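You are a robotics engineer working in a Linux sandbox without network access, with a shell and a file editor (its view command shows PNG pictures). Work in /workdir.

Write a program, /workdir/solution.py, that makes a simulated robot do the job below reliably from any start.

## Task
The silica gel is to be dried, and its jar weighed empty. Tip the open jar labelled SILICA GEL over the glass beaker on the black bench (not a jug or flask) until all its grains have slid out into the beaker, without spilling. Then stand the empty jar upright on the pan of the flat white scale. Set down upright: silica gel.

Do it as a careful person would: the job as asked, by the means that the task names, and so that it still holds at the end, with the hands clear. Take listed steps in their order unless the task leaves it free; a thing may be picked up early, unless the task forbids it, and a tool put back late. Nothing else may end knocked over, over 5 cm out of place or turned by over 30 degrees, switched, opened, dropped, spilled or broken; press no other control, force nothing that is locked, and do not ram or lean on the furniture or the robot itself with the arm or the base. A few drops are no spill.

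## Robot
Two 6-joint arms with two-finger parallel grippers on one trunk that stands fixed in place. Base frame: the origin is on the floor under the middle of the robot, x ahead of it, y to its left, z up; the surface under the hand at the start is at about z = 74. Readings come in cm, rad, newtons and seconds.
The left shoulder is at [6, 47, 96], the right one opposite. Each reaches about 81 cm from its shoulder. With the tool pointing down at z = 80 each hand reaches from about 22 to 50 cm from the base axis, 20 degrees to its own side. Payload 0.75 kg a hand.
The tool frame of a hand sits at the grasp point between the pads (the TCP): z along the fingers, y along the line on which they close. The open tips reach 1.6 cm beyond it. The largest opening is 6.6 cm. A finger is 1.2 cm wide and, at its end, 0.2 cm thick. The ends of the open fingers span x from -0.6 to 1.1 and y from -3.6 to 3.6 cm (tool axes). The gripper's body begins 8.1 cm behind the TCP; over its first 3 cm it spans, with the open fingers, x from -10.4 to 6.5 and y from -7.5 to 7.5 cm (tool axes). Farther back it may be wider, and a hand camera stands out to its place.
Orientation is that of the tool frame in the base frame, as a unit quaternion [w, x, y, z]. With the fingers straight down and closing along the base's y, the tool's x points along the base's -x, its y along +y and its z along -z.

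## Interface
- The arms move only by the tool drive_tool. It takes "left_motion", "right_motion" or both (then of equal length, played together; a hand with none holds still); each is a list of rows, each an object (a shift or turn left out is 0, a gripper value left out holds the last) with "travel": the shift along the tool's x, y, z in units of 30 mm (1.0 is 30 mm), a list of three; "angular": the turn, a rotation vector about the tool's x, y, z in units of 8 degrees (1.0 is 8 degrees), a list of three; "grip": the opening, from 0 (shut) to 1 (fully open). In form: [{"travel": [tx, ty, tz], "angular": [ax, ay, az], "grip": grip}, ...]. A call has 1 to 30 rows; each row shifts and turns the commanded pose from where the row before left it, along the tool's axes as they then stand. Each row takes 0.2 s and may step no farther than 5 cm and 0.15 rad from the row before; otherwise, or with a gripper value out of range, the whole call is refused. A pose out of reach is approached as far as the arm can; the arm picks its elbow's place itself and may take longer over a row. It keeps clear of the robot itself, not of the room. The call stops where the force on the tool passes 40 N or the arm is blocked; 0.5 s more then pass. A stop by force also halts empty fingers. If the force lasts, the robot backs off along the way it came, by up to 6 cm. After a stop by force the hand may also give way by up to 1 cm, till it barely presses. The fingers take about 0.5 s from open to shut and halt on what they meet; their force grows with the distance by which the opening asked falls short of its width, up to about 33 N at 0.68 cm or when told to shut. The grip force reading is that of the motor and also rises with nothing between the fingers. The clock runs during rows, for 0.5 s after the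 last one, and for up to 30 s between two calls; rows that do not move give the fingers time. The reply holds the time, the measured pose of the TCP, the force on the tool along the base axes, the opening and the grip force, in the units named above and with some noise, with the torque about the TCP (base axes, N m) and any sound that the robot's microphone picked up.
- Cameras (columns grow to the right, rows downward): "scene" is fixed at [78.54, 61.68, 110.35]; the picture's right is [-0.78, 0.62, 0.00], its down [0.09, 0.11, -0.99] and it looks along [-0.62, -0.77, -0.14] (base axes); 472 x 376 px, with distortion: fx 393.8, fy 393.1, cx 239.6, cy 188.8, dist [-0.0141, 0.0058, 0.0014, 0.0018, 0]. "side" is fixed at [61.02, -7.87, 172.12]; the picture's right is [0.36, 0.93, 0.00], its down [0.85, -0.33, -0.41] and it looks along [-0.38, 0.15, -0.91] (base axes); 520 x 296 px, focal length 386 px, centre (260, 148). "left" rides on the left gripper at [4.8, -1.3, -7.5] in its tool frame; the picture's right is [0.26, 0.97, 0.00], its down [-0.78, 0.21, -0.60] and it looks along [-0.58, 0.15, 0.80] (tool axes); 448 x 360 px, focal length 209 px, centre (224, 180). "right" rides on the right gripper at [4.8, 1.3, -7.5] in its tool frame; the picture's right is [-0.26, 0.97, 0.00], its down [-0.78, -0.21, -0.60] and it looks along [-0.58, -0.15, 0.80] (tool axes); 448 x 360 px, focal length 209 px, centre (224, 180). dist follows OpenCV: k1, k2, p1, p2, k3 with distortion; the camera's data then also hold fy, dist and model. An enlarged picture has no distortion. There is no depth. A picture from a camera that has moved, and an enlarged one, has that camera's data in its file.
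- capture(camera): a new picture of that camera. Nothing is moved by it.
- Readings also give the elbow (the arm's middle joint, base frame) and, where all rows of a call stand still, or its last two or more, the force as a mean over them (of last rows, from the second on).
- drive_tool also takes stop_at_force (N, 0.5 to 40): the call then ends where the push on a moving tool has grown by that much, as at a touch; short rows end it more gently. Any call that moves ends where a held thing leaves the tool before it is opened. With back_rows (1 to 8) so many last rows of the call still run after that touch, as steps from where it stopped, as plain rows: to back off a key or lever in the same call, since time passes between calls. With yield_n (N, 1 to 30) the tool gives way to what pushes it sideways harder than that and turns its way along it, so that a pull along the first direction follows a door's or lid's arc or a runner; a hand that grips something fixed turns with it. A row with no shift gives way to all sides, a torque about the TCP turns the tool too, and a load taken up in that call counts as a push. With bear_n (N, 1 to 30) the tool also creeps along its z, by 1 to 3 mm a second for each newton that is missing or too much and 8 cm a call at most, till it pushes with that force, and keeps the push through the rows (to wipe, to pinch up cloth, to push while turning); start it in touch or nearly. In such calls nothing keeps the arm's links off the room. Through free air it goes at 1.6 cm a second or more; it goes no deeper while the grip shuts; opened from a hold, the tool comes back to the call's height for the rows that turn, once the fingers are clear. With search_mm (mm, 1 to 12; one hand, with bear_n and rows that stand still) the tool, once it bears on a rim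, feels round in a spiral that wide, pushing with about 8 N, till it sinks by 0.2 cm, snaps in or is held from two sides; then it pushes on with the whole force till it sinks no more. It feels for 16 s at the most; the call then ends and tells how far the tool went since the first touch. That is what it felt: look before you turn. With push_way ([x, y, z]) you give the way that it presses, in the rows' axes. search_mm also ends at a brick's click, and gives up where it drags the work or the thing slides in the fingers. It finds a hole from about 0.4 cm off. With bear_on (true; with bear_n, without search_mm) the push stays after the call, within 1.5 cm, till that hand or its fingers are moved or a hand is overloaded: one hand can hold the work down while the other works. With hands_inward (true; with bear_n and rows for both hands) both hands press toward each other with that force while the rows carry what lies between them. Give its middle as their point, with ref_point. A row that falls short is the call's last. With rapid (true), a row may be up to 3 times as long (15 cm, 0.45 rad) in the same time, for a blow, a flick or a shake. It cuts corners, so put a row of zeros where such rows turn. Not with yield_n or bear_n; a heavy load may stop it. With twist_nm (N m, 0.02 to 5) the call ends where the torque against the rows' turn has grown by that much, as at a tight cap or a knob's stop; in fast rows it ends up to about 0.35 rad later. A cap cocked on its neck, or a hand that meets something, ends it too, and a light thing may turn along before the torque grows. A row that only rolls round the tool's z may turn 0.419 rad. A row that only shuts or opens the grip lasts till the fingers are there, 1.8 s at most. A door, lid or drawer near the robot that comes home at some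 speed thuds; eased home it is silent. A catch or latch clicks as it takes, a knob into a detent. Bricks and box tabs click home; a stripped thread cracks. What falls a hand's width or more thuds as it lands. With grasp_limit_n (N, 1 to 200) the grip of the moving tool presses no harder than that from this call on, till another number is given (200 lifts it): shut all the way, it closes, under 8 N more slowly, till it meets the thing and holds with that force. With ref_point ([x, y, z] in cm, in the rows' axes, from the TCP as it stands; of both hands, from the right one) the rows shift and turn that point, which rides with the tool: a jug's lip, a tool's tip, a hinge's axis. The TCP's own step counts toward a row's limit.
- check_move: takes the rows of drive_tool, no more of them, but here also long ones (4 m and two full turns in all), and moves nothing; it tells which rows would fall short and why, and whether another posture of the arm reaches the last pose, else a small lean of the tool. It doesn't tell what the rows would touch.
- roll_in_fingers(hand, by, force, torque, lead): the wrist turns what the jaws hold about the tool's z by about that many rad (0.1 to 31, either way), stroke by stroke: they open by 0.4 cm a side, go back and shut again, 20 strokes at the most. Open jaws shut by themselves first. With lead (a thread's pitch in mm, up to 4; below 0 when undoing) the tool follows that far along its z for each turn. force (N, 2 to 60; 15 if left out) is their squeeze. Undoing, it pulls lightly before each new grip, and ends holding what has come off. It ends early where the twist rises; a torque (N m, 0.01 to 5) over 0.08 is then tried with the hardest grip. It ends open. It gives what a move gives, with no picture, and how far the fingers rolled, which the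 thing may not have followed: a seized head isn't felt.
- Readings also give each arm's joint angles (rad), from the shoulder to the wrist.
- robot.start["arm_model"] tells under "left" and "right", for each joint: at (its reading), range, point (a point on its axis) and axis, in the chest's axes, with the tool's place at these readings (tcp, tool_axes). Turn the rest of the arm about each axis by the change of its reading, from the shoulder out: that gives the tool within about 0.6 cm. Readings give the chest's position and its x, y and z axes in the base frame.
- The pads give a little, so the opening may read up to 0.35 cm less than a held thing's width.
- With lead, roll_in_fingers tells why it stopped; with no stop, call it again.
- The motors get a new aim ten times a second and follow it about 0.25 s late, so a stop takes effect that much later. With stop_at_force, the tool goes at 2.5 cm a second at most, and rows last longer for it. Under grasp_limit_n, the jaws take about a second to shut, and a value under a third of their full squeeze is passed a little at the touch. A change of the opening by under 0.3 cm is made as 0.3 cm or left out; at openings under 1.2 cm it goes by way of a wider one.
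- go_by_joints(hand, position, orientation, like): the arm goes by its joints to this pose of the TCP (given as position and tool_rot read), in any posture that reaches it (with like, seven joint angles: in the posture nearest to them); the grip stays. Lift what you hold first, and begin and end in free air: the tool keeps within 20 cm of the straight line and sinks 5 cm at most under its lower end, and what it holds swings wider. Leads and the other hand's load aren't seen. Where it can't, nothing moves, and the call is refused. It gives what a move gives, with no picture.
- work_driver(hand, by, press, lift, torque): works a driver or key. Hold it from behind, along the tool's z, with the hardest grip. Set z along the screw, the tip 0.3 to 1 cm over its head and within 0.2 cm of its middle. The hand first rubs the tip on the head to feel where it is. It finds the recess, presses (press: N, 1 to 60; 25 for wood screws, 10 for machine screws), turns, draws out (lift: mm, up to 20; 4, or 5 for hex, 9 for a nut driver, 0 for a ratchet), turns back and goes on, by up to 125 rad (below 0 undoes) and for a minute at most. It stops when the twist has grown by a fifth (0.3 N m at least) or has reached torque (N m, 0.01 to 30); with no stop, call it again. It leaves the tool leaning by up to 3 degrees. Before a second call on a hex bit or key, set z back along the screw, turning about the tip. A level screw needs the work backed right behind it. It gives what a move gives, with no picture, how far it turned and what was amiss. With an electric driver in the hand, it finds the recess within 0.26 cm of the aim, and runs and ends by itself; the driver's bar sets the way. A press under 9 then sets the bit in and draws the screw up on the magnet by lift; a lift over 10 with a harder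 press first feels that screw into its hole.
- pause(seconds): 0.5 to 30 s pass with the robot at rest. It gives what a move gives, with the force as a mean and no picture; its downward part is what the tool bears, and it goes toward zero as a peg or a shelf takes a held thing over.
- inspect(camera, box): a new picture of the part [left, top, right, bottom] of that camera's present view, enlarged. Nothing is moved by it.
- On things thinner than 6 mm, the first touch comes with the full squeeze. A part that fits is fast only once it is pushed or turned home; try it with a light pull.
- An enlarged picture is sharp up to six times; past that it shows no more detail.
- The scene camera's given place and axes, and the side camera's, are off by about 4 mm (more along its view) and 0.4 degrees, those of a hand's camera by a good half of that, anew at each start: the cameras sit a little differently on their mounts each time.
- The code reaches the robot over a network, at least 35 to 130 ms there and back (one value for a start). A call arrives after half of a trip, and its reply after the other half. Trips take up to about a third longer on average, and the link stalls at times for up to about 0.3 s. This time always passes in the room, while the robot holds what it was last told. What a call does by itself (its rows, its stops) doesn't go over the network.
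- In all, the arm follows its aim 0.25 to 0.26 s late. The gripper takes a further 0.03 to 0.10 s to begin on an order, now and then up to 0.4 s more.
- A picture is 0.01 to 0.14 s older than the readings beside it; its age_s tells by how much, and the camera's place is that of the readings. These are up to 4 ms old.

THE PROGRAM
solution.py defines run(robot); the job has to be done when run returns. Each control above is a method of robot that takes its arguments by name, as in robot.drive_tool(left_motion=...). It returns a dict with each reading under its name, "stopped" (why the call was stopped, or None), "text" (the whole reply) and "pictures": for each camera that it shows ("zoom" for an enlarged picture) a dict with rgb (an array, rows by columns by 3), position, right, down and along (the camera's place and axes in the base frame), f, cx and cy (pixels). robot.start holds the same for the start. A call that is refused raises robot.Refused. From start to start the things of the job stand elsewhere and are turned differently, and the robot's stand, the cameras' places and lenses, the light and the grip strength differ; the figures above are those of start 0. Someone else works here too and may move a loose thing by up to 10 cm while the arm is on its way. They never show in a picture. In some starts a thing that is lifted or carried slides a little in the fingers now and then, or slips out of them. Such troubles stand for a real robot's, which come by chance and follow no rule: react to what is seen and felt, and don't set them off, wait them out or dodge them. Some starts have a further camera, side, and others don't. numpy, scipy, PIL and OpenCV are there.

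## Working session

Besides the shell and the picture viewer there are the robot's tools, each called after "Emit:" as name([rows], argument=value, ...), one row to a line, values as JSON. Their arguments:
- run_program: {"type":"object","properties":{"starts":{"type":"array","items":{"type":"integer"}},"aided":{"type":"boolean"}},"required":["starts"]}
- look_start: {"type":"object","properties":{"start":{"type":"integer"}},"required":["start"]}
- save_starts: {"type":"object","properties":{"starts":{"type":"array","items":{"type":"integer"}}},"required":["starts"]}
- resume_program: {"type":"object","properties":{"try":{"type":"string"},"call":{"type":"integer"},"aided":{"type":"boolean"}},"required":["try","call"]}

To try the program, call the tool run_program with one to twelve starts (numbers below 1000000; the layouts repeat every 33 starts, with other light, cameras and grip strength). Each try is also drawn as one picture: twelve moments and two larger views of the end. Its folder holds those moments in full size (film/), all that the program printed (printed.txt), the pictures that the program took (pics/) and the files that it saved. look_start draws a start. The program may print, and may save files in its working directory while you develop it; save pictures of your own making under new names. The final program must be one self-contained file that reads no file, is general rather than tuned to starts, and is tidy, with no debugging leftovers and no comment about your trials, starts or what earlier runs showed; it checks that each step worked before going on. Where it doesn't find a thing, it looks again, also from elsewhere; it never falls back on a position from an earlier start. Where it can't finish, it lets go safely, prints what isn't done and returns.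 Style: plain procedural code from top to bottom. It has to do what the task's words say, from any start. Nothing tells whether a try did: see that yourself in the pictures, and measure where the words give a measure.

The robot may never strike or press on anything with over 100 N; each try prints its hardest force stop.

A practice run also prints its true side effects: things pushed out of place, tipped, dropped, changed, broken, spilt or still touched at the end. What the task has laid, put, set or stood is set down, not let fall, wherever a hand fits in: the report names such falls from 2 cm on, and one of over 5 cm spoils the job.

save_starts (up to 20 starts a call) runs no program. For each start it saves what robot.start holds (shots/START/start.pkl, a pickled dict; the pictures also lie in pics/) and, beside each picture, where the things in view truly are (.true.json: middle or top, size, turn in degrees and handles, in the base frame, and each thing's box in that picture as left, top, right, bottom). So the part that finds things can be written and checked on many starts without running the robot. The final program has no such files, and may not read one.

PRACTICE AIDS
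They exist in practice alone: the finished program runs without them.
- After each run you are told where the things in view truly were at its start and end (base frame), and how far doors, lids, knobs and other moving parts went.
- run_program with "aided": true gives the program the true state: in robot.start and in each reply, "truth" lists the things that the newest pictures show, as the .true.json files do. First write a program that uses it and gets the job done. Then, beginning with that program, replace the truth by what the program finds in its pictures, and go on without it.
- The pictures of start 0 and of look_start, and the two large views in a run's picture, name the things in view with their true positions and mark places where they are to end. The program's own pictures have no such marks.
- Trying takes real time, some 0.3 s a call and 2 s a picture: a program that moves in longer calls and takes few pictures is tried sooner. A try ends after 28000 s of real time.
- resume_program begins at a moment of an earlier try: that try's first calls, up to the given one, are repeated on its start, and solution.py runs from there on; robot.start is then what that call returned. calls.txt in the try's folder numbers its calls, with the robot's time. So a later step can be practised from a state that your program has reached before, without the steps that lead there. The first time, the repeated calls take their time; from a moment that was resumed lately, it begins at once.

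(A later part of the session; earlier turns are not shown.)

```bash
cd /workdir && cat src/d_vision.py src/e_bench.py
```

```text
import os
P=eval(os.environ.get('P','[0.45,0.3,100,0,0.1]'))


# ---------------------------------------------------------------- finding circles in a picture

def blurred(image, sigma):
    return cv2.GaussianBlur(image, (0, 0), max(sigma, 0.6))


def sample(image, pixels):
    return map_coordinates(image, [pixels[..., 1] - 0.5, pixels[..., 0] - 0.5], order=1)


def blueness(shot):
    """How blue each pixel is once the colour cast is taken out: 0 for grey, about 0.5 for the ring."""
    colour = blurred(shot["rgb"].astype(np.float32), 0.8) + 1
    lit = colour[(colour.min(2) > 20) & (colour.max(2) < 245)][::7]
    if len(lit) > 100:
        colour = colour / np.median(lit / lit.mean(1, keepdims=True), 0).astype(np.float32)
    return (colour[..., 2] - colour[..., 0]) / (colour[..., 2] + colour[..., 0] + 12)


def ring_in_view(shot, middle, axis):
    """Which points of the ring are not behind the jar's own glass."""
    points = circle(middle, RING_RADIUS, axis)
    rays = shot["place"] - points
    rays /= np.linalg.norm(rays, axis=1, keepdims=True)
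    way = points[:, None] + rays[:, None] * np.linspace(0.2, 6, 24)[:, None] - middle
    height = way @ axis
    out = np.linalg.norm(way - height[..., None] * axis, axis=2)
    inside = (height < JAR_HEIGHT - RING_HEIGHT) & (out < np.interp(height, [-0.85, -0.27], [JAR_RADIUS, MOUTH_RADIUS]))
    return ~inside.any(1)


def candidates(shot, middle, axis, across, along):
    """Places to try: a disc round the middle, on a few levels along the axis."""
    step = max(0.25, across / 55)
    first = unit(np.cross(axis, [0.3, 0.5, 0.81]))
    a, b = np.mgrid[-across:across + 0.01:step, -across:across + 0.01:step]
    disc = (a[..., None] * first + b[..., None] * np.cross(axis, first))[np.hypot(a, b) <= across]
    count = int(along / max(0.25, 0.035 * abs((shot["place"] - middle) @ axis)) + 0.5)
    return [middle + disc + level * axis for level in (np.linspace(-along, along, 2 * count + 1) if count else [0])]


def best_candidate(levels, score):
    scores = [score(level) for level in levels]
    k = int(np.argmax([s.max() for s in scores]))
    return levels[k][scores[k].argmax()]


def find_ring(shot, middle, axis, across, along):
    """Middle and axis of the jar's ring near an expected place, with how well it fits (0 to 1), or None."""
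    blue = blueness(shot)
    scale = shot["f"] / depth(shot, middle)
    mask = np.clip((blue - 0.06) / 0.12, 0, 1)
    line = blurred(mask, 0.12 * scale) - blurred(mask, 0.6 * scale)
    outline = circle(ZERO, RING_RADIUS, axis)[ring_in_view(shot, middle, axis)][::2]
    if len(outline) < 5:
        return None
    start = best_candidate(candidates(shot, middle, axis, across, along),
                           lambda places: sample(line, project(shot, places[:, None] + outline)).mean(1))
    fit = np.r_[start, ZERO]
    # Where the picture is dark, a finger may hide the ring.
    grey = shot["rgb"].max(2)
    open_view = np.where(grey < P[0] * np.percentile(grey, 95), P[1], 1.0)
    for blur in P[7]:
        points = circle(fit[:3], RING_RADIUS, turned(fit[3:]) @ axis)
        scale = shot["f"] / depth(shot, fit[:3])
        if scale < 0:
            return None
        flat = np.cross(points - shot["place"], np.roll(points, -1, 0) - points)
        flat = flat @ turned(fit[3:]) @ axis / np.linalg.norm(flat, axis=1)
        width, soft = (P[5] + (P[6] - P[5]) * flat ** 2) * shot["f"] / depth(shot, points), np.hypot(blur * scale, 1.0)
        strength = np.where(ring_in_view(shot, fit[:3], turned(fit[3:]) @ axis), 1.0, 0.25)
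        band = np.zeros(blue.shape, np.uint8)
        cv2.polylines(band, [project(shot, points).astype(np.int32)], True, 1, int((0.6 + 4 * blur) * scale) + 3)
        rows, columns = np.nonzero(band)
        skip = max(1, len(rows) // 1200)
        rows, columns = rows[::skip], columns[::skip]
        values = blue[rows, columns]
        if (values > 0.12).sum() < 20:
            return None
        seen = blurred(np.clip(1.6 * blue / np.median(values[values > 0.12]) - 0.3, 0, 1), blur * scale)[rows, columns]

        def misfit(x):
            ends = project(shot, circle(x[:3], RING_RADIUS, turned(x[3:]) @ axis))
            edge = np.roll(ends, -1, 0) - ends
            dx, dy = columns[:, None] + 0.5 - ends[:, 0], rows[:, None] + 0.5 - ends[:, 1]
            part = np.clip((dx * edge[:, 0] + dy * edge[:, 1]) / (edge ** 2).sum(1), 0, 1)
            gap = np.hypot(dx - part * edge[:, 0], dy - part * edge[:, 1]) - width
            drawn = 0
            for level in np.unique(strength):
                nearest = np.where(strength == level, gap, np.inf).argmin(1)
                near = gap[np.arange(len(gap)), nearest]
                drawn = np.maximum(drawn, level * (ndtr(-near / soft) - ndtr((-near - 2 * width[nearest]) / soft)))
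            return (drawn - seen) * np.where(drawn > seen, open_view[rows, columns], 1)

        fit = least_squares(lambda x: np.r_[misfit(x) * P[2] / np.sqrt(len(rows)), x[3:] / 0.12, (x[:3] - middle) / P[8](across)],
                            fit, x_scale=[1, 1, 1, 0.2, 0.2, 0.2], max_nfev=12, ftol=1e-4).x
    return fit[:3], turned(fit[3:]) @ axis, 1 - (misfit(fit) ** 2).sum() / (seen ** 2).sum()


def edge_field(shot, scale, reach):
    """Two images that give, at twice its angle, how clearly each pixel lies on a line or an edge."""
    grey = blurred(np.log(shot["rgb"].astype(np.float32).mean(2) + 25), 0.035 * scale)
    dy, dx = np.gradient(grey)
    xx, yy, xy = (blurred(image, max(1.0, reach * scale)) for image in (dx * dx, dy * dy, dx * dy))
    total = xx + yy + 3 * np.percentile(xx + yy, 35) + 1e-6
    return (xx - yy) / total, 2 * xy / total


def along_edges(shot, field, points):
    """For each point of closed curves, how well an edge in the picture runs along them (-1 to 1)."""
    pixels = project(shot, points)
    way = np.roll(pixels, -1, -2) - np.roll(pixels, 1, -2)
    dx, dy = way[..., 0], way[..., 1]
    return (sample(field[0], pixels) * (dy * dy - dx * dx) - sample(field[1], pixels) * 2 * dx * dy) / (dx * dx + dy * dy + 1e-9)


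def find_rim(shot, middle, axis, across, along, jar):
    """Middle and axis of the beaker's rim near an expected place, with how much of it shows (0 to 1)."""
    scale = shot["f"] / depth(shot, middle)
    field = edge_field(shot, scale, 0.14)
    outline = circle(ZERO, RIM_RADIUS, axis, 36)
    start = best_candidate(candidates(shot, middle, axis, across, along),
                           lambda places: along_edges(shot, field, places[:, None] + outline).mean(1)
                           - (np.linalg.norm(places[:, :2] - jar, axis=1) < 5.5))
    fit = np.r_[start, ZERO]
    grey = np.log(shot["rgb"].astype(np.float32).mean(2) + 25)
    for reach in (0.45, 0.3):
        scale = shot["f"] / max(depth(shot, fit[:3]), 3)
        pixels = project(shot, circle(fit[:3], RIM_RADIUS, turned(fit[3:]) @ axis, 144))
        normal = (np.roll(pixels, -1, 0) - np.roll(pixels, 1, 0)) @ [[0, 1], [-1, 0]]
        normal /= np.linalg.norm(normal, axis=1, keepdims=True) + 1e-9
        steps = np.linspace(-reach, reach, 25) * scale
        strip = sample(grey, pixels[:, None] + normal[:, None] * steps[:, None])
        strip = sum(np.roll(strip, k, 0) for k in range(-2, 3))
        energy = np.gradient(strip, axis=1) ** 2 * np.hanning(27)[1:-1] + 1e-9
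        marks = pixels + normal * ((energy @ steps) / energy.sum(1))[:, None]
        weight = np.clip(along_edges(shot, field, circle(fit[:3], RIM_RADIUS, turned(fit[3:]) @ axis, 144)), 0.05, 1)

        def misfit(x):
            off = ((project(shot, circle(x[:3], RIM_RADIUS, turned(x[3:]) @ axis, 144)) - marks) * normal).sum(1)
            return np.r_[off * weight / scale / 0.2, x[3:] / 0.04, (x[:3] - start) / (0.1 * depth(shot, start))]

        fit = least_squares(misfit, fit, x_scale=[1, 1, 1, 0.2, 0.2, 0.2], loss="soft_l1", f_scale=0.4, max_nfev=15).x
    axis = turned(fit[3:]) @ axis
    return fit[:3], axis, along_edges(shot, field, circle(fit[:3], RIM_RADIUS, axis, 144)).mean()


# ---------------------------------------------------------------- the scale and what else lies on the bench

def white_from_above(shot, height):
    """The picture laid onto a level plane: 1 where it is white, 0 where dark, nan outside of it."""
    grey = shot["rgb"].astype(np.float32).mean(2)
    white = np.clip((grey / np.percentile(grey, 99) - 0.4) / 0.25, 0, 1)
    pixels = project(shot, np.dstack([*MAP, np.full_like(MAP[0], BENCH + height)]))
    return map_coordinates(white, [pixels[..., 1] - 0.5, pixels[..., 0] - 0.5], order=1, cval=np.nan)


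def from_scale(x, y, middle, yaw):
    """How far places lie outside the scale's outline (below 0: inside), and how far along it."""
    along = (x - middle[0]) * np.cos(yaw) + (y - middle[1]) * np.sin(yaw)
    across = (y - middle[1]) * np.cos(yaw) - (x - middle[0]) * np.sin(yaw)
    a, b = abs(along) - SCALE_LENGTH / 2 + 2, abs(across) - SCALE_WIDTH / 2 + 2
    return np.hypot(np.maximum(a, 0), np.maximum(b, 0)) + np.minimum(np.maximum(a, b), 0) - 2, along


def find_scale(shots):
    """The scale as a white plate with dark round it: middle, yaw away from its display, fit (0 to 1), and
    a map of how white the bench is."""
    tops = np.array([white_from_above(shot, SCALE_HEIGHT) for shot in shots])
    rounds = np.fmin(tops, [white_from_above(shot, 0) for shot in shots])
    views = np.maximum((~np.isnan(tops)).sum(0), 1)
    top, beside = (np.nansum(maps, 0).astype(np.float32) / views for maps in (tops, rounds))
    x, y = np.mgrid[-16:16.1:MAP_STEP, -16:16.1:MAP_STEP]
    best = (-np.inf,)
    for yaw in rad(np.arange(-90, 90, 3)):
        out = from_scale(x, y, ZERO, yaw)[0]
        inner, outer = np.exp(-((out + 0.8) / 0.6) ** 2) + 0.15 * (out < -1), np.exp(-((out - 0.8) / 0.6) ** 2)
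        score = cv2.filter2D(top, -1, inner / inner.sum(), borderType=cv2.BORDER_CONSTANT)
        score -= cv2.filter2D(beside, -1, outer / outer.sum(), borderType=cv2.BORDER_CONSTANT)
        score[MAP[0] > SCALE_FARTHEST] = -1
        k = score.argmax()
        best = max(best, (score.flat[k], MAP[0].flat[k], MAP[1].flat[k], yaw))
    fit, middle, yaw = best[0], np.array(best[1:3]), best[3]
    out, along = from_scale(*MAP, middle, yaw)
    brightest = np.nan_to_num(tops).max(0)
    if brightest[(out < -1.5) & (along > 6)].mean() < brightest[(out < -1.5) & (along < -6)].mean():
        yaw += np.pi
    return middle, yaw, fit, top


def map_bench(world, cameras):
    """Find the scale, and take whatever else is white near it for something in the way."""
    shots = [shot for shot in (look(world, name, above((36, -8), 0), 36) for name in cameras) if shot]
    for shot in shots: keep(shot, 'bench')
    if not shots:
        return False
    middle, yaw, fit, white = find_scale(shots)
    note('scale', middle, np.degrees(yaw), fit, 'true', DEV['truth'].get('bench scale', {}).get('centre'))
    if fit < 0.4:
        return False
    world["scale"] = middle, yaw
    clutter = (white > 0.6) & (from_scale(*MAP, middle, yaw)[0] > 1.5)
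    for thing in ("jar", "beaker"):
        place = world["state"][SLOT[thing]]
        clutter &= np.hypot(MAP[0] - place[0], MAP[1] - place[1]) > 4.6
    world["room"] = MAP_STEP * distance_transform_edt(~cv2.erode(clutter.astype(np.uint8), np.ones((2, 2))).astype(bool))
    np.save('room%d.npy' % DEV['t'], world["room"])
    return True


def pan_middle(world):
    middle, yaw = world["scale"]
    return middle + PAN_SHIFT * np.array([np.cos(yaw), np.sin(yaw)])


def floor_at(world, place):
    """Height over the bench of what a thing stands on there."""
    return SCALE_HEIGHT if "scale" in world and from_scale(*place[:2], *world["scale"])[0] < 0 else 0.0


def clearance(world, points):
    """The least distance of these points from the bench, the robot's platform and the things."""
    x, y, height = points[:, 0], points[:, 1], points[:, 2] - BENCH
    room = map_coordinates(world["room"], [(x - MAP[0][0, 0]) / MAP_STEP, (y - MAP[1][0, 0]) / MAP_STEP], order=1, mode="nearest")
    blocks = [(x - PLATFORM_EDGE, PLATFORM_TOP - BENCH), (from_scale(x, y, *world["scale"])[0], SCALE_HEIGHT), (room, CLUTTER_HEIGHT),
              (np.linalg.norm(points[:, :2] - world["state"][SLOT["beaker"]], axis=1) - RIM_RADIUS - 0.8, RIM_HEIGHT + 0.4)]
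    return min(height.min(), *(np.hypot(np.maximum(beside, 0), np.maximum(height - top, 0)).min() for beside, top in blocks))


def hand_clearance(world, arm, joints):
    place, axes = pose(arm, joints)
    return clearance(world, place + HAND_POINTS @ axes.T)
```

```bash
cd /workdir && cat src/f_track.py
```

```text
# ---------------------------------------------------------------- keeping track of the things

def make_world(robot):
    state = np.zeros(len(FIRST_SPREAD))
    world = {"robot": robot, "state": state, "spread": np.diag(FIRST_SPREAD ** 2), "holder": None, "found": set(),
             "arms": {hand: {"hand": hand, "offset": state[SLOT[hand]], "way": np.ones(6), "practised": False,
                             "lag": np.array([JOINT_FRICTION - JOINT_SAG, -JOINT_FRICTION - JOINT_SAG])} for hand in HANDS}}
    read(world, robot.start)
    for arm in world["arms"].values():
        arm["aim"] = arm["joints"]
    pictures = robot.start["pictures"]
    world["cameras"] = [name for name in ("side", "scene", "right", "left") if name in pictures and name not in DEV['hide']]
    world["first shots"] = {name: as_shot(world, name, pictures[name]) for name in world["cameras"]}
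    return world


def others(world, arm):
    return [name for name in world["cameras"] if name != arm["hand"]]


def in_hand(world):
    """The held jar in tool axes: the middle of its ring, its axis and its pitch."""
    x, y, z, pitch, lean = world["state"][SLOT["held"]]
    return np.array([x, y, z]), unit(np.array([-np.cos(pitch), lean, -np.sin(pitch)])), pitch


def expected(world, thing):
    """Middle and axis of the circle by which the thing is known."""
    if thing == "held":
        (place, axes), (ring, axis, _) = pose(world["holder"]), in_hand(world)
        return place + axes @ ring, axes @ axis
    place = world["state"][SLOT[thing]]
    return above(place, RIM_HEIGHT if thing == "beaker" else world["jar floor"] + RING_HEIGHT), UP


def in_camera(world, shot, thing):
    shot, (middle, axis) = placed(world, shot), expected(world, thing)
    return (middle - shot["place"]) @ shot["axes"], axis @ shot["axes"]


def slopes(world, function):
    """A function's value at the present estimate, and its derivatives by each estimated number."""
    value, columns = function(), []
    for k in range(len(world["state"])):
        world["state"][k] += 1e-5
        columns.append((function() - value) / 1e-5)
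        world["state"][k] -= 1e-5
    return value, np.array(columns).T


def misfit_of(world, sighting):
    """By how many of its own standard errors a sighting differs from the estimate."""
    (middle, axis), seen = in_camera(world, sighting["shot"], sighting["thing"]), sighting["middle"]
    far = np.linalg.norm(seen)
    rough = 1 + 8 * max(0.0, (0.65 if sighting["thing"] == "beaker" else 0.88) - sighting["fit"])
    aside = 0.1 + 0.003 * far if sighting["shot"]["camera"] in HANDS else 0.05 + 0.0012 * far
    away, lean = (0.1 + 0.025 * far, 0.1) if sighting["thing"] == "beaker" else (0.12 + 0.012 * far, 0.045)
    return np.r_[(unit(middle) * far - seen) / aside, (np.linalg.norm(middle) - far) / away, (axis - sighting["axis"]) / lean] / rough


def surprise(world, sighting):
    error, slope = slopes(world, lambda: misfit_of(world, sighting))
    return error @ np.linalg.solve(slope @ world["spread"] @ slope.T + np.eye(len(error)), error)


def take_in(world, sighting):
    """One update of an iterated Kalman filter."""
    state, spread, before = world["state"], world["spread"], world["state"].copy()
    for _ in range(2):
        error, slope = slopes(world, lambda: misfit_of(world, sighting))
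        gain = spread @ slope.T @ np.linalg.inv(slope @ spread @ slope.T + np.eye(len(error)))
        state[:] = before - gain @ (error + slope @ (before - state))
    spread -= gain @ slope @ spread
    spread[:] = (spread + spread.T) / 2


def loosen(world, thing, values=None):
    """Forget how well the thing's place was known."""
    slot = SLOT[thing]
    world["spread"][slot], world["spread"][:, slot] = 0, 0
    world["spread"][slot, slot] = np.diag(FIRST_SPREAD[slot] ** 2)
    if values is not None:
        world["state"][slot] = values
    if thing == "jar":
        world["jar floor"] = floor_at(world, world["state"][slot])


def sight(world, name, thing, least_reach=2.5):
    """Look for the thing round its expected place with one camera."""
    view = whole_view(world, name)
    slope = slopes(world, lambda: in_camera(world, view, thing)[0])[1]
    doubt = slope @ world["spread"] @ slope.T
    middle, axis = expected(world, thing)
    across = max(least_reach, min(10.0, 1.5 + 2.2 * np.sqrt(np.linalg.eigvalsh(doubt)[-1])))
    along = min(6.0, 0.2 + 2.2 * np.sqrt((axis @ view["axes"]) @ doubt @ (axis @ view["axes"])))
    shot = look(world, name, middle, across + 3, axis)
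    if shot is None:
        return None
    if thing == "beaker":
        jar = world["state"][SLOT["jar"]] if "jar" in world["found"] else np.full(2, np.inf)
        found = find_rim(shot, middle, axis, across, along, jar)
    else:
        found = find_ring(shot, middle, axis, across, along)
    keep(shot, thing, found=found, middle=middle, axis=axis, across=across, along=along)
    if found is None or found[2] < (0.5 if thing == "beaker" else 0.68) or found[1] @ axis < 0.85:
        note('   ', name, thing, 'nothing', found[2] if found else None, across, along)
        return None
    return {"shot": shot, "thing": thing, "fit": found[2], "place": found[0],
            "middle": (found[0] - shot["place"]) @ shot["axes"], "axis": found[1] @ shot["axes"]}


def observe(world, thing, cameras):
    """Look at the thing where it should be, and improve all estimates. Gives the number of good views."""
    if thing == "held":
        loosen(world, thing)
    sightings = [s for s in (sight(world, name, thing) for name in cameras) if s]
    if 2 * sum(surprise(world, s) > SURPRISE for s in sightings) >= len(sightings) > 0:
        note('    LOOSEN', thing)
        loosen(world, thing)
    good = 0
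    for sighting in sorted(sightings, key=lambda s: -s["fit"]):
        note('   ', sighting['shot']['camera'], thing, 'fit', sighting['fit'], 'surprise', surprise(world, sighting), sighting['place'])
        if surprise(world, sighting) < SURPRISE:
            take_in(world, sighting)
            good += 1
    report(world, thing, good)
    return good


def search(world, thing, cameras):
    """Look for the jar or the beaker all over the bench, first where it last was."""
    last = [world["state"][SLOT[thing]].copy()] if world["state"][SLOT[thing]].any() else []
    world["found"].discard(thing)
    for patch in last + PATCHES:
        for name in cameras:
            loosen(world, thing, patch)
            world["spread"][SLOT[thing], SLOT[thing]] = 0
            sighting = sight(world, name, thing, PATCH_RADIUS)
            if sighting is None:
                continue
            loosen(world, thing, sighting["place"][:2])
            before = world["state"].copy(), world["spread"].copy()
            if observe(world, thing, cameras) >= min(2, len(cameras) - 1):
                world["found"].add(thing)
                return True
            world["state"][:], world["spread"][:] = before
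    loosen(world, thing, last[0] if last else 0)
    return False


def locate(world, thing, cameras):
    """Confirm where the jar or the beaker stands; search if it isn't there."""
    return (thing in world["found"] and observe(world, thing, cameras) > 0) or search(world, thing, cameras)
```

```bash
cd /workdir && cat src/g_job.py
```

```text
# ---------------------------------------------------------------- planning

def foot_at_grip(pitch):
    """Where the jar's foot is in tool axes after a grip at this pitch."""
    return GRIP_HEIGHT * np.array([np.cos(pitch), 0, np.sin(pitch)])


def foot_in_hand(world):
    ring, axis, _ = in_hand(world)
    return ring - RING_HEIGHT * axis


def on_the_way(arm, way, place, back, up):
    """The posture with the jar's foot, real or to be, that far behind and above its place."""
    yaw = heading_to(arm["hand"], place) + way["swerve"]
    target = place + up * UP - back * np.array([np.cos(yaw), np.sin(yaw), 0])
    return posture(arm, target, way["pitch"], 0, way["swerve"], way["foot"])


def best_way(world, arm, place, pitches, foot=None):
    """The way to a jar standing at this place that keeps the hand clearest of everything, or None."""
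    best = None
    for k, pitch in enumerate(pitches):
        for swerve in (0, -15, 15, -25, 25, -35, -45, -55, -65, -80):
            way = {"pitch": pitch, "swerve": SIDE[arm["hand"]] * rad(swerve), "foot": foot_at_grip(pitch) if foot is None else foot}
            path = [on_the_way(arm, way, place, *point) for point in [(WAY_IN[0][0], 16)] + WAY_IN]
            if any(joints is None for joints in path):
                continue
            room = min(hand_clearance(world, arm, joints) for joints in path)
            way["merit"] = min(room, 1.7) - 0.003 * abs(swerve) - 0.25 * k
            if room > 0.5 and (best is None or way["merit"] > best["merit"]):
                best = way
    return best


def way_to_pan(world, arm, pitch, foot):
    """A place on the pan, as near to its middle as the arm allows, and the way to it; or None."""
    middle = above(pan_middle(world), SCALE_HEIGHT)
    for short in (0.0, 1.2, 2.4):
        place = middle + short * unit((SHOULDER[arm["hand"]] - middle) * [1, 1, 0])
        way = best_way(world, arm, place, pitch + rad([0, 3, -3, 6, -6]), foot)
        if way and way["merit"] > 0.2 * (2.4 - short):
            return place, way
    return None


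def pour_posture(world, arm, ring, axis, part, lift=0.0):
    """The posture at this part (0 to 1) of the turn from upright to fully tipped, and the jar's tilt in it.

    The lowest point of the mouth stays just short of the beaker's middle, as low as the hand allows.
    """
    pitch = np.arctan2(-axis[2], -axis[0])
    last = np.clip(np.pi - POUR_TILT - pitch - rad(2), rad(-8), rad(10))
    pitch, roll = pitch + (last - pitch) * part ** 2, SIDE[arm["hand"]] * rad(167) * part
    beaker = world["state"][SLOT["beaker"]]
    axes = tool_axes(heading_to(arm["hand"], beaker), pitch, roll)
    upright = axes @ axis
    ahead = unit(upright * [1, 1, 0] + 0.05 * SIDE[arm["hand"]] * axes[:, 1] * [1, 1, 0] * (part < 0.3))
    tilt = np.arccos(upright[2])
    lip = ring + (JAR_HEIGHT - RING_HEIGHT) * axis + MOUTH_RADIUS * (ahead * upright[2] - UP * np.sin(tilt)) @ axes
    height = RIM_HEIGHT + np.interp(tilt, rad([0, 50, 90, 105, 118]), [13, 10, 4.2, 3.2, 2.0]) + lift
    return posture(arm, above(beaker, height) - 1.2 * ahead, pitch, roll, 0, lip), tilt


def can_pour(world, arm, ring, axis):
    steps = [pour_posture(world, arm, ring, axis, part) for part in (0, 0.3, 0.6, 0.8, 1)]
    return all(joints is not None for joints, _ in steps) and steps[-1][1] > POUR_TILT - rad(7)


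def choose_grip(world, place, poured):
    """The hand and the way to take the jar at this place, best such that it can do all that is left."""
    best = None
    for arm in world["arms"].values():
        for pitch in rad([26, 32, 45]):
            way = best_way(world, arm, place, [pitch])
            if way is None:
                continue
            axis = -unit(way["foot"])
            ring = way["foot"] + RING_HEIGHT * axis
            pours = poured or can_pour(world, arm, ring, axis)
            places = way_to_pan(world, arm, pitch, way["foot"]) is not None
            way.update(arm=arm, useful=places if poured else pours)
            way["merit"] += 2 * way["useful"] + 0.6 * places + 0.3 * arm["practised"] - 1.5 * pitch
            if best is None or way["merit"] > best["merit"]:
                best = way
    return best


def free_place(world, arm, poured):
    """A near place on the bench to stand the jar on, where it can be gripped better, and the way to it."""
    here, pitch = pose(arm)[0], in_hand(world)[2]
    places = [above((x, y), 0) for x in range(36, 53, 4) for y in range(-10, 31, 4)]
    for useful in (True, False):
        for place in sorted(places, key=lambda p: np.linalg.norm(p - here)):
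            if clearance(world, circle(place + 1.7 * UP, JAR_RADIUS + 1.5, count=16)) < 1.5:
                continue
            way = best_way(world, arm, place, pitch + rad([0, 3, -3, 6, -6]), foot_in_hand(world))
            grip = way and choose_grip(world, place, poured)
            if grip and (grip["useful"] or not useful):
                return place, way
    return None


# ---------------------------------------------------------------- the steps of the job

def jar_place(world):
    return above(world["state"][SLOT["jar"]], world["jar floor"])


def view_from(world, arm, place, height, back, pitch, roll):
    """Take a hand to where its camera looks down on a place."""
    toward = unit((above(place, 0) - SHOULDER[arm["hand"]]) * [1, 1, 0])
    for more in (0, 5, 10, 15):
        joints = posture(arm, above(place, height) - (back + more) * toward, pitch, roll)
        if joints is not None:
            return swing(world, arm, joints)
    return False


def survey(world):
    """Find jar, beaker and scale, from further places if one of them doesn't show."""
    cameras = world["cameras"]
    for turn in range(4):
        for arm in world["arms"].values():
            park(world, arm)
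        if turn:
            arm = world["arms"]["right" if turn == 2 else "left"]
            view_from(world, arm, PATCHES[turn - 1], 36, 16, rad(22), SIDE[arm["hand"]] * rad(160))
        if ("scale" in world or map_bench(world, [name for name in cameras if name not in HANDS]) or True) \
                and locate(world, "jar", cameras) and locate(world, "beaker", cameras) and map_bench(world, cameras):
            return True
    return False


def pick(world, poured):
    """Grip the jar from the side and lift it a little. Gives the arm that holds it, or None."""
    way = choose_grip(world, jar_place(world), poured)
    if way is None:
        return None
    arm, cameras = way["arm"], world["cameras"]
    for other in world["arms"].values():
        if other is not arm:
            park(world, other)
    # Close views from two postures show how the joints are off, before the hand goes near anything.
    if not arm["practised"]:
        view_from(world, arm, world["state"][SLOT["beaker"]], 25, 7, rad(22), SIDE[arm["hand"]] * rad(160))
        observe(world, "jar", cameras)
        observe(world, "beaker", cameras)
    view_from(world, arm, jar_place(world), 21, 11, rad(55), 0)
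    arm["practised"] = True
    if not (locate(world, "jar", cameras) and locate(world, "beaker", cameras)):
        return None
    way = choose_grip(world, jar_place(world), poured)
    if way is None or way["arm"] is not arm:
        return None
    note('grip', arm['hand'], np.degrees([way['pitch'], way['swerve']]), way['merit'], way['useful'], 'offsets', np.degrees(arm['offset']))
    planned = world["state"][SLOT["jar"]].copy(), world["state"][SLOT["beaker"]].copy()
    swing(world, arm, on_the_way(arm, way, jar_place(world), WAY_IN[0][0], 16))
    for k, point in enumerate(WAY_IN):
        joints = on_the_way(arm, way, jar_place(world), *point)
        fine = joints is not None and settle(world, arm, joints, 1.5 if k < 2 else 0.8) < 0.8
        note('way in', point, pose(arm)[0] - pose(arm, joints)[0], arm['joints'], DEV['reply'][arm['hand'] + '_force'])
        if fine and k < 2:
            fine = observe(world, "jar", cameras if k == 0 else [arm["hand"]]) > 0 and locate(world, "beaker", others(world, arm))
            fine = fine and all(np.linalg.norm(world["state"][SLOT[thing]] - place) < 1.5 for thing, place in zip(("jar", "beaker"), planned))
        if not fine:
            back_out(world, arm, way, above(planned[0], world["jar floor"]), k)
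            return None
    set_grip(world, arm, 0)
    note('gap', arm['gap'], DEV['truth'].get('silica gel jar'))
    if not 5.2 < arm["gap"] < 6.25:
        set_grip(world, arm, 1)
        back_out(world, arm, way, jar_place(world), len(WAY_IN))
        return None
    place, axes = pose(arm)
    ring, axis = (expected(world, "jar")[0] - place) @ axes, UP @ axes
    world["holder"] = arm
    world["found"].discard("jar")
    loosen(world, "held", [ring[0], 0, ring[2], np.arctan2(-axis[2], -axis[0]), 0])
    path = [on_the_way(arm, way, jar_place(world), 0, up) for up in (3, 7, 12)]
    glide(world, arm, [joints for joints in path if joints is not None], 1.2)
    return arm


def back_out(world, arm, way, place, reached):
    """Leave by the way in, from the point of it that was reached."""
    points = WAY_IN[:reached][::-1][:3 if reached < len(WAY_IN) else None] + [(WAY_IN[0][0], 17)]
    path = [on_the_way(arm, way, place, *point) for point in points]
    glide(world, arm, [joints for joints in path if joints is not None], 1.2)


def still_held(world, arm, cameras):
    """Whether the jar is in the fingers; measures anew how it sits there."""
    if arm["gap"] > 3.5:
        observe(world, "held", cameras)
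        return True
    print("The jar has slipped out of the fingers.")
    loosen(world, "jar", expected(world, "held")[0][:2])
    world["holder"] = None
    return False


def firmly_held(world, arm):
    """Whether the fingers are on the straight part of the jar and near its widest."""
    ring, axis, _ = in_hand(world)
    return arm["gap"] > 5.2 and 1.3 < ring @ axis < 6.0 and np.linalg.norm(ring - (ring @ axis) * axis) < 2.0


def tip_through(world, arm, parts, turn, lift=0.0):
    ring, axis, _ = in_hand(world)
    path = [pour_posture(world, arm, ring, axis, part, lift)[0] for part in parts]
    done = all(joints is not None for joints in path) and glide(world, arm, path, 1.2, turn)
    note('tip', parts[-1], done, pose(arm)[0] - pose(arm, path[-1])[0], arm['joints'], 'room', min(hand_clearance(world, arm, q) for q in path if q is not None)); report(world, 'held', '-')
    return done


def part_at(world, arm, tilt):
    ring, axis, _ = in_hand(world)
    parts = np.linspace(0, 1, 21)
    return np.interp(tilt, [pour_posture(world, arm, ring, axis, part)[1] for part in parts], parts)


def foot_shots(world, arm, tag):
    start = arm['joints']
    for turn in (0, 0.12):
        if turn: glide(world, arm, [start + [turn, 0, 0, 0, 0, 0]])
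        ring, axis = expected(world, 'held')
        keep(look(world, arm['hand'], ring - 7 * axis, 3.5, axis), tag, middle=ring, axis=axis)


def pour(world, arm):
    """Tip the jar over the beaker and bring it upright again. Tells whether it was fully tipped."""
    cameras = world["cameras"]
    if not (locate(world, "beaker", others(world, arm)) and can_pour(world, arm, *in_hand(world)[:2])):
        return False
    swing(world, arm, pour_posture(world, arm, *in_hand(world)[:2], 0, 2)[0])
    foot_shots(world, arm, 'full')
    # No grain leaves a jar that is only level, so the aim is checked there.
    level = part_at(world, arm, rad(92))
    reached, fine = level, tip_through(world, arm, np.linspace(0, level, 8), 0.1)
    for _ in range(4):
        fine = fine and still_held(world, arm, cameras) and firmly_held(world, arm) and locate(world, "beaker", cameras)
        joints = pour_posture(world, arm, *in_hand(world)[:2], level)[0]
        fine = fine and joints is not None
        if not fine or np.linalg.norm(pose(arm, joints)[0] - pose(arm)[0]) < 1.0:
            break
        tip_through(world, arm, [level], 0.1, 1.5)
        settle(world, arm, joints)
    else:
        fine = False
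    for part in (part_at(world, arm, rad(112)), part_at(world, arm, rad(130)), 1.0):
        if fine:
            fine = tip_through(world, arm, np.linspace(reached, part, 5), 0.035) and still_held(world, arm, cameras if part < 1 else [])
            keep(look(world, 'scene', expected(world, 'beaker')[0] + UP, 9), 'pour')
            reached = part
    if fine:
        fine = tip_through(world, arm, [1.0, 0.95, 1.0, 0.95, 1.0], 0.1)
        read(world, world["robot"].pause(seconds=1.5))
    if arm["gap"] > 3.5:
        tip_through(world, arm, np.linspace(reached, 0, 12), 0.12, 1.5)
        still_held(world, arm, cameras)
        foot_shots(world, arm, 'empty')
    return fine


def set_down(world, arm, place, way):
    """Lower the jar till it stands, open the fingers and leave. Tells whether it was let go there."""
    high = on_the_way(arm, way, place, 0, BENCH + RIM_HEIGHT + 3 - place[2])
    if high is not None:
        swing(world, arm, high)
    for name in world['cameras']: keep(look(world, name, above((36, -8), 0), 36), 'over', scale=world['scale'])
    for up in (4.0, 2.0):
        joints = on_the_way(arm, way, place, 0, up)
        if joints is None:
            return False
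        pitch = in_hand(world)[2]
        settle(world, arm, joints, 1.2)
        if not still_held(world, arm, world["cameras"]):
            return False
        way = dict(way, foot=foot_in_hand(world), pitch=way["pitch"] + in_hand(world)[2] - pitch)
    # The soft arm stays behind its command once the jar bears on something.
    for up in np.arange(0.4, -3.0, -0.6):
        joints = on_the_way(arm, way, place, 0, up)
        if joints is None:
            break
        glide(world, arm, [joints], 0.4, learn=False)
        short = (pose(arm)[0] - pose(arm, joints)[0])[2]
        note('down', up, pose(arm)[0] - pose(arm, joints)[0], DEV['reply'][arm['hand'] + '_force'], DEV['truth'].get('silica gel jar'))
        if short > 0.7:
            break
    touch, axes = pose(arm)
    foot = touch + axes @ way["foot"]
    if foot[2] > place[2] + 1.5:
        return False
    joints = on_the_way(arm, way, foot, 0, -0.1)
    if joints is not None:
        glide(world, arm, [joints], 0.5, learn=False)
    set_grip(world, arm, 1)
    note('open', pose(arm)[0] - touch, DEV['truth'].get('silica gel jar'))
    world["holder"] = None
    loosen(world, "jar", foot[:2])
    world["found"].add("jar")
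    back_out(world, arm, way, foot, len(WAY_IN) - 1)
    note('left', DEV['truth'].get('silica gel jar'))
    return True


def on_pan(world):
    place = world["state"][SLOT["jar"]]
    return world["jar floor"] > 0 and np.linalg.norm(place - pan_middle(world)) < 3.6


def run(robot):
    world = make_world(robot)
    poured = done = False
    for _ in range(8):
        if world["holder"] is None:
            for arm in world["arms"].values():
                if arm["gap"] < 6.3:
                    set_grip(world, arm, 1)
            if not survey(world):
                break
            done = poured and on_pan(world)
            if done:
                break
            if pick(world, poured) is None:
                continue
        arm = world["holder"]
        if not still_held(world, arm, world["cameras"]):
            continue
        if not poured and firmly_held(world, arm):
            poured = pour(world, arm)
            if not still_held(world, arm, world["cameras"]):
                continue
        goal = None
        if poured:
            map_bench(world, others(world, arm))
            goal = way_to_pan(world, arm, in_hand(world)[2], foot_in_hand(world))
        goal = goal or free_place(world, arm, poured)
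        note('goal', goal)
        if goal:
            set_down(world, arm, *goal)
    note('offsets', np.degrees(world['state'][:12]))
    keep(look(world, 'scene', expected(world, 'beaker')[0] - 4 * UP, 9), 'end'); keep(look(world, world['cameras'][0], expected(world, 'beaker')[0] - 4 * UP, 12), 'end'); keep(look(world, 'right', jar_place(world) + 2 * UP, 7), 'end'); keep(look(world, world['cameras'][0], above(world['scale'][0], 2), 12), 'end')
    print("done" if done else "Not done.")
```

```bash
cd /workdir && cat lg.sh dl.py evring.py evshow.py mont.py; ls; ls runs | tail -30
```

```text
# compact log: drop the per-camera lines
grep -v -E "^ *[0-9.]+     (left|right|side|scene) " runs/$1/log.txt | sed -E -e "s/'name': 'silica gel jar', //; s/'size': \[6.0, 6.0, 9.3\], //; s/np.float64//g; s/ tilt 0 ERR/ ERR/; s/ +/ /g; s/'//g; s/ 0.05\] tilt 0/]/" | cut -c1-${2:-150}
import pickle,glob,cv2,numpy as np
from mont import mont
def load(d):
    out=[]
    with open(d+'/shots.pkl','rb') as f:
        while True:
            try: s=pickle.load(f)
            except EOFError: break
            s['rgb']=cv2.imdecode(s['rgb'],1); s['run']=d.split('start')[-1]; out.append(s)
    return out
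def show(ims,cols,scale=1,out='v/a.png'):
    cv2.imwrite(out,mont(ims,cols,scale))
def bgr(s,text=None,gain=1):
    im=np.clip(s['rgb'][:,:,::-1].astype(np.float32)*gain,0,255).astype(np.uint8).copy()
    cv2.putText(im,text or f"{s['run']} {s['camera']} {s['tag']}",(2,14),0,0.55,(0,255,0),1); return im
def draw(im,uv,col=(0,255,0),closed=True):
    cv2.polylines(im,[np.round((uv-0.5)*16).astype(np.int32)],closed,col,1,cv2.LINE_AA,4)
from dl import *
import importlib.util,sys,re,time,warnings
from multiprocessing import Pool
sp=importlib.util.spec_from_file_location('sol','solution.py'); M=importlib.util.module_from_spec(sp); sp.loader.exec_module(M)
def gauge(d):
    out=[]
    for l in open(d+'/log.txt'):
        m=re.match(r' *([\d.]+) += beaker ([234]) .*ERR \[(.*?)\]',l)
        if m:
            e=np.array(m[3].split(),float)
            if np.linalg.norm(e)<1.3: out.append((float(m[1]),e*[1,1,0]))
    return out
def job(d):
    G=gauge(d); rows=[]
    for k,s in enumerate(load(d)):
        if s['tag'] not in sys.argv[2].split(','): continue
        t=s['truth'].get('silica gel jar')
        if t is None or s['across']>9: continue
        g=min(G,key=lambda x:abs(x[0]-s['t']))[1]
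        true=np.array(t['centre'])+3.05*s['axis']+g
        t0=time.time()
        wide=s['tag']=='held' and np.linalg.norm(true-s['middle'])>2
        f=M.find_ring(s,s['middle'],s['axis'],s['across'],5 if wide else s['along'])
        own=s['camera'] in M.HANDS and np.linalg.norm(true-s['place'])<13
        r=dict(d=d,k=k,cam='own' if own else 'other' if s['camera'] in M.HANDS else s['camera'],t=s['t'],tilt=t['tilt'],f=f,dt=time.time()-t0,far=np.linalg.norm(true-s['place']))
        if f:
            ray=M.unit(true-s['place']); e=f[0]-true
            r.update(rng=e@ray,lat=np.linalg.norm(e-(e@ray)*ray),dtilt=np.degrees(np.arccos(f[1][2]))-t['tilt'])
        rows.append(r)
    return rows
if __name__=='__main__':
    with Pool(2) as p: R=sum(p.map(job,sorted(glob.glob(sys.argv[1]))),[])
    pickle.dump(R,open('ev.pkl','wb'))
    for cam in ('own','other','scene','side'):
        A=[r for r in R if r['cam']==cam]; B=[r for r in A if r['f'] and r['f'][2]>0.68]
        if not B: continue
        lat=np.array([r['lat'] for r in B]); rng=np.array([abs(r['rng'])/(0.12+0.012*r['far']) for r in B]); dt=np.abs([r['dtilt'] for r in B])
        print(cam,len(A),'ok',len(B),'lat',np.percentile(lat,[50,90,97,100]),'rng/sig',np.percentile(rng,[50,90,97,100]),'tilt',np.percentile(dt,[50,90,97,100]),'bad',((lat>0.9)|(rng>3.5)|(dt>9)).sum(),'s',round(np.mean([r['dt'] for r in A]),2))
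from dl import *
import importlib.util,sys
sp=importlib.util.spec_from_file_location('sol','solution.py'); M=importlib.util.module_from_spec(sp); sp.loader.exec_module(M)
R=pickle.load(open('ev.pkl','rb'))
B=[r for r in R if r['f'] and r['f'][2]>0.68 and (r['lat']>0.9 or abs(r['rng'])/(0.12+0.012*r['far'])>3.5 or abs(r['dtilt'])>9)]
own=[r for r in B if r['cam']=='own']; oth=[r for r in B if r['cam']!='own']
B=own[::max(1,len(own)//10)][:10]+oth[::max(1,len(oth)//10)][:10]
C={}; ims=[]
for r in B:
    if r['d'] not in C: C[r['d']]=load(r['d'])
    s=C[r['d']][r['k']]; im=bgr(s,' ',1.2); f=r['f']
    draw(im,M.project(s,M.circle(f[0],2.39,f[1])))
    im=cv2.resize(im,(280,224)); cv2.putText(im,f"{s['run']} {r['t']:.0f} {r['cam']} q{f[2]:.2f} r{r['rng']:.1f} l{r['lat']:.1f} t{r['dtilt']:.0f}",(2,14),0,0.42,(0,0,255),1); ims.append(im)
show(ims,5)
import sys, cv2, numpy as np
def mont(ims, cols, scale=1.0):
    h=max(i.shape[0] for i in ims); w=max(i.shape[1] for i in ims)
    rows=(len(ims)+cols-1)//cols
    M=np.zeros((rows*h,cols*w,3),np.uint8)
    for k,i in enumerate(ims):
        M[(k//cols)*h:(k//cols)*h+i.shape[0],(k%cols)*w:(k%cols)*w+i.shape[1]]=i
    if scale!=1: M=cv2.resize(M,None,fx=scale,fy=scale,interpolation=cv2.INTER_CUBIC if scale>1 else cv2.INTER_AREA)
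    return M
if __name__=='__main__':
    out,cols,scale=sys.argv[1],int(sys.argv[2]),float(sys.argv[3])
    ims=[]
    for f in sys.argv[4:]:
        im=cv2.imread(f)
        cv2.putText(im,f[-32:],(2,12),cv2.FONT_HERSHEY_SIMPLEX,0.4,(0,255,0),1)
        ims.append(im)
    cv2.imwrite(out,mont(ims,cols,scale))
anchor.py
base.py
build.sh
cal.pkl
core.py
dl.py
ev.pkl
evring.py
evshow.py
exp1.py
exp2.py
fitcal.py
kin.py
lg.sh
lib.py
lsstarts.py
mont.py
pairs.pkl
pics
runs
sfm.pkl
sfm.py
shots
solution.py
src
start0
t.py
v
012_start10025
012_start11054
012_start2020
012_start3013
012_start4034
012_start5024
012_start6034
012_start7007
012_start8007
012_start9023
013_start33
014_start1
014_start10
014_start11
014_start14
014_start16
014_start2
014_start23
014_start27
014_start28
014_start31
014_start7
014_start8
015_start31
016_start10
017_start31
018_start10
019_start31
020_start10
021_start10
```

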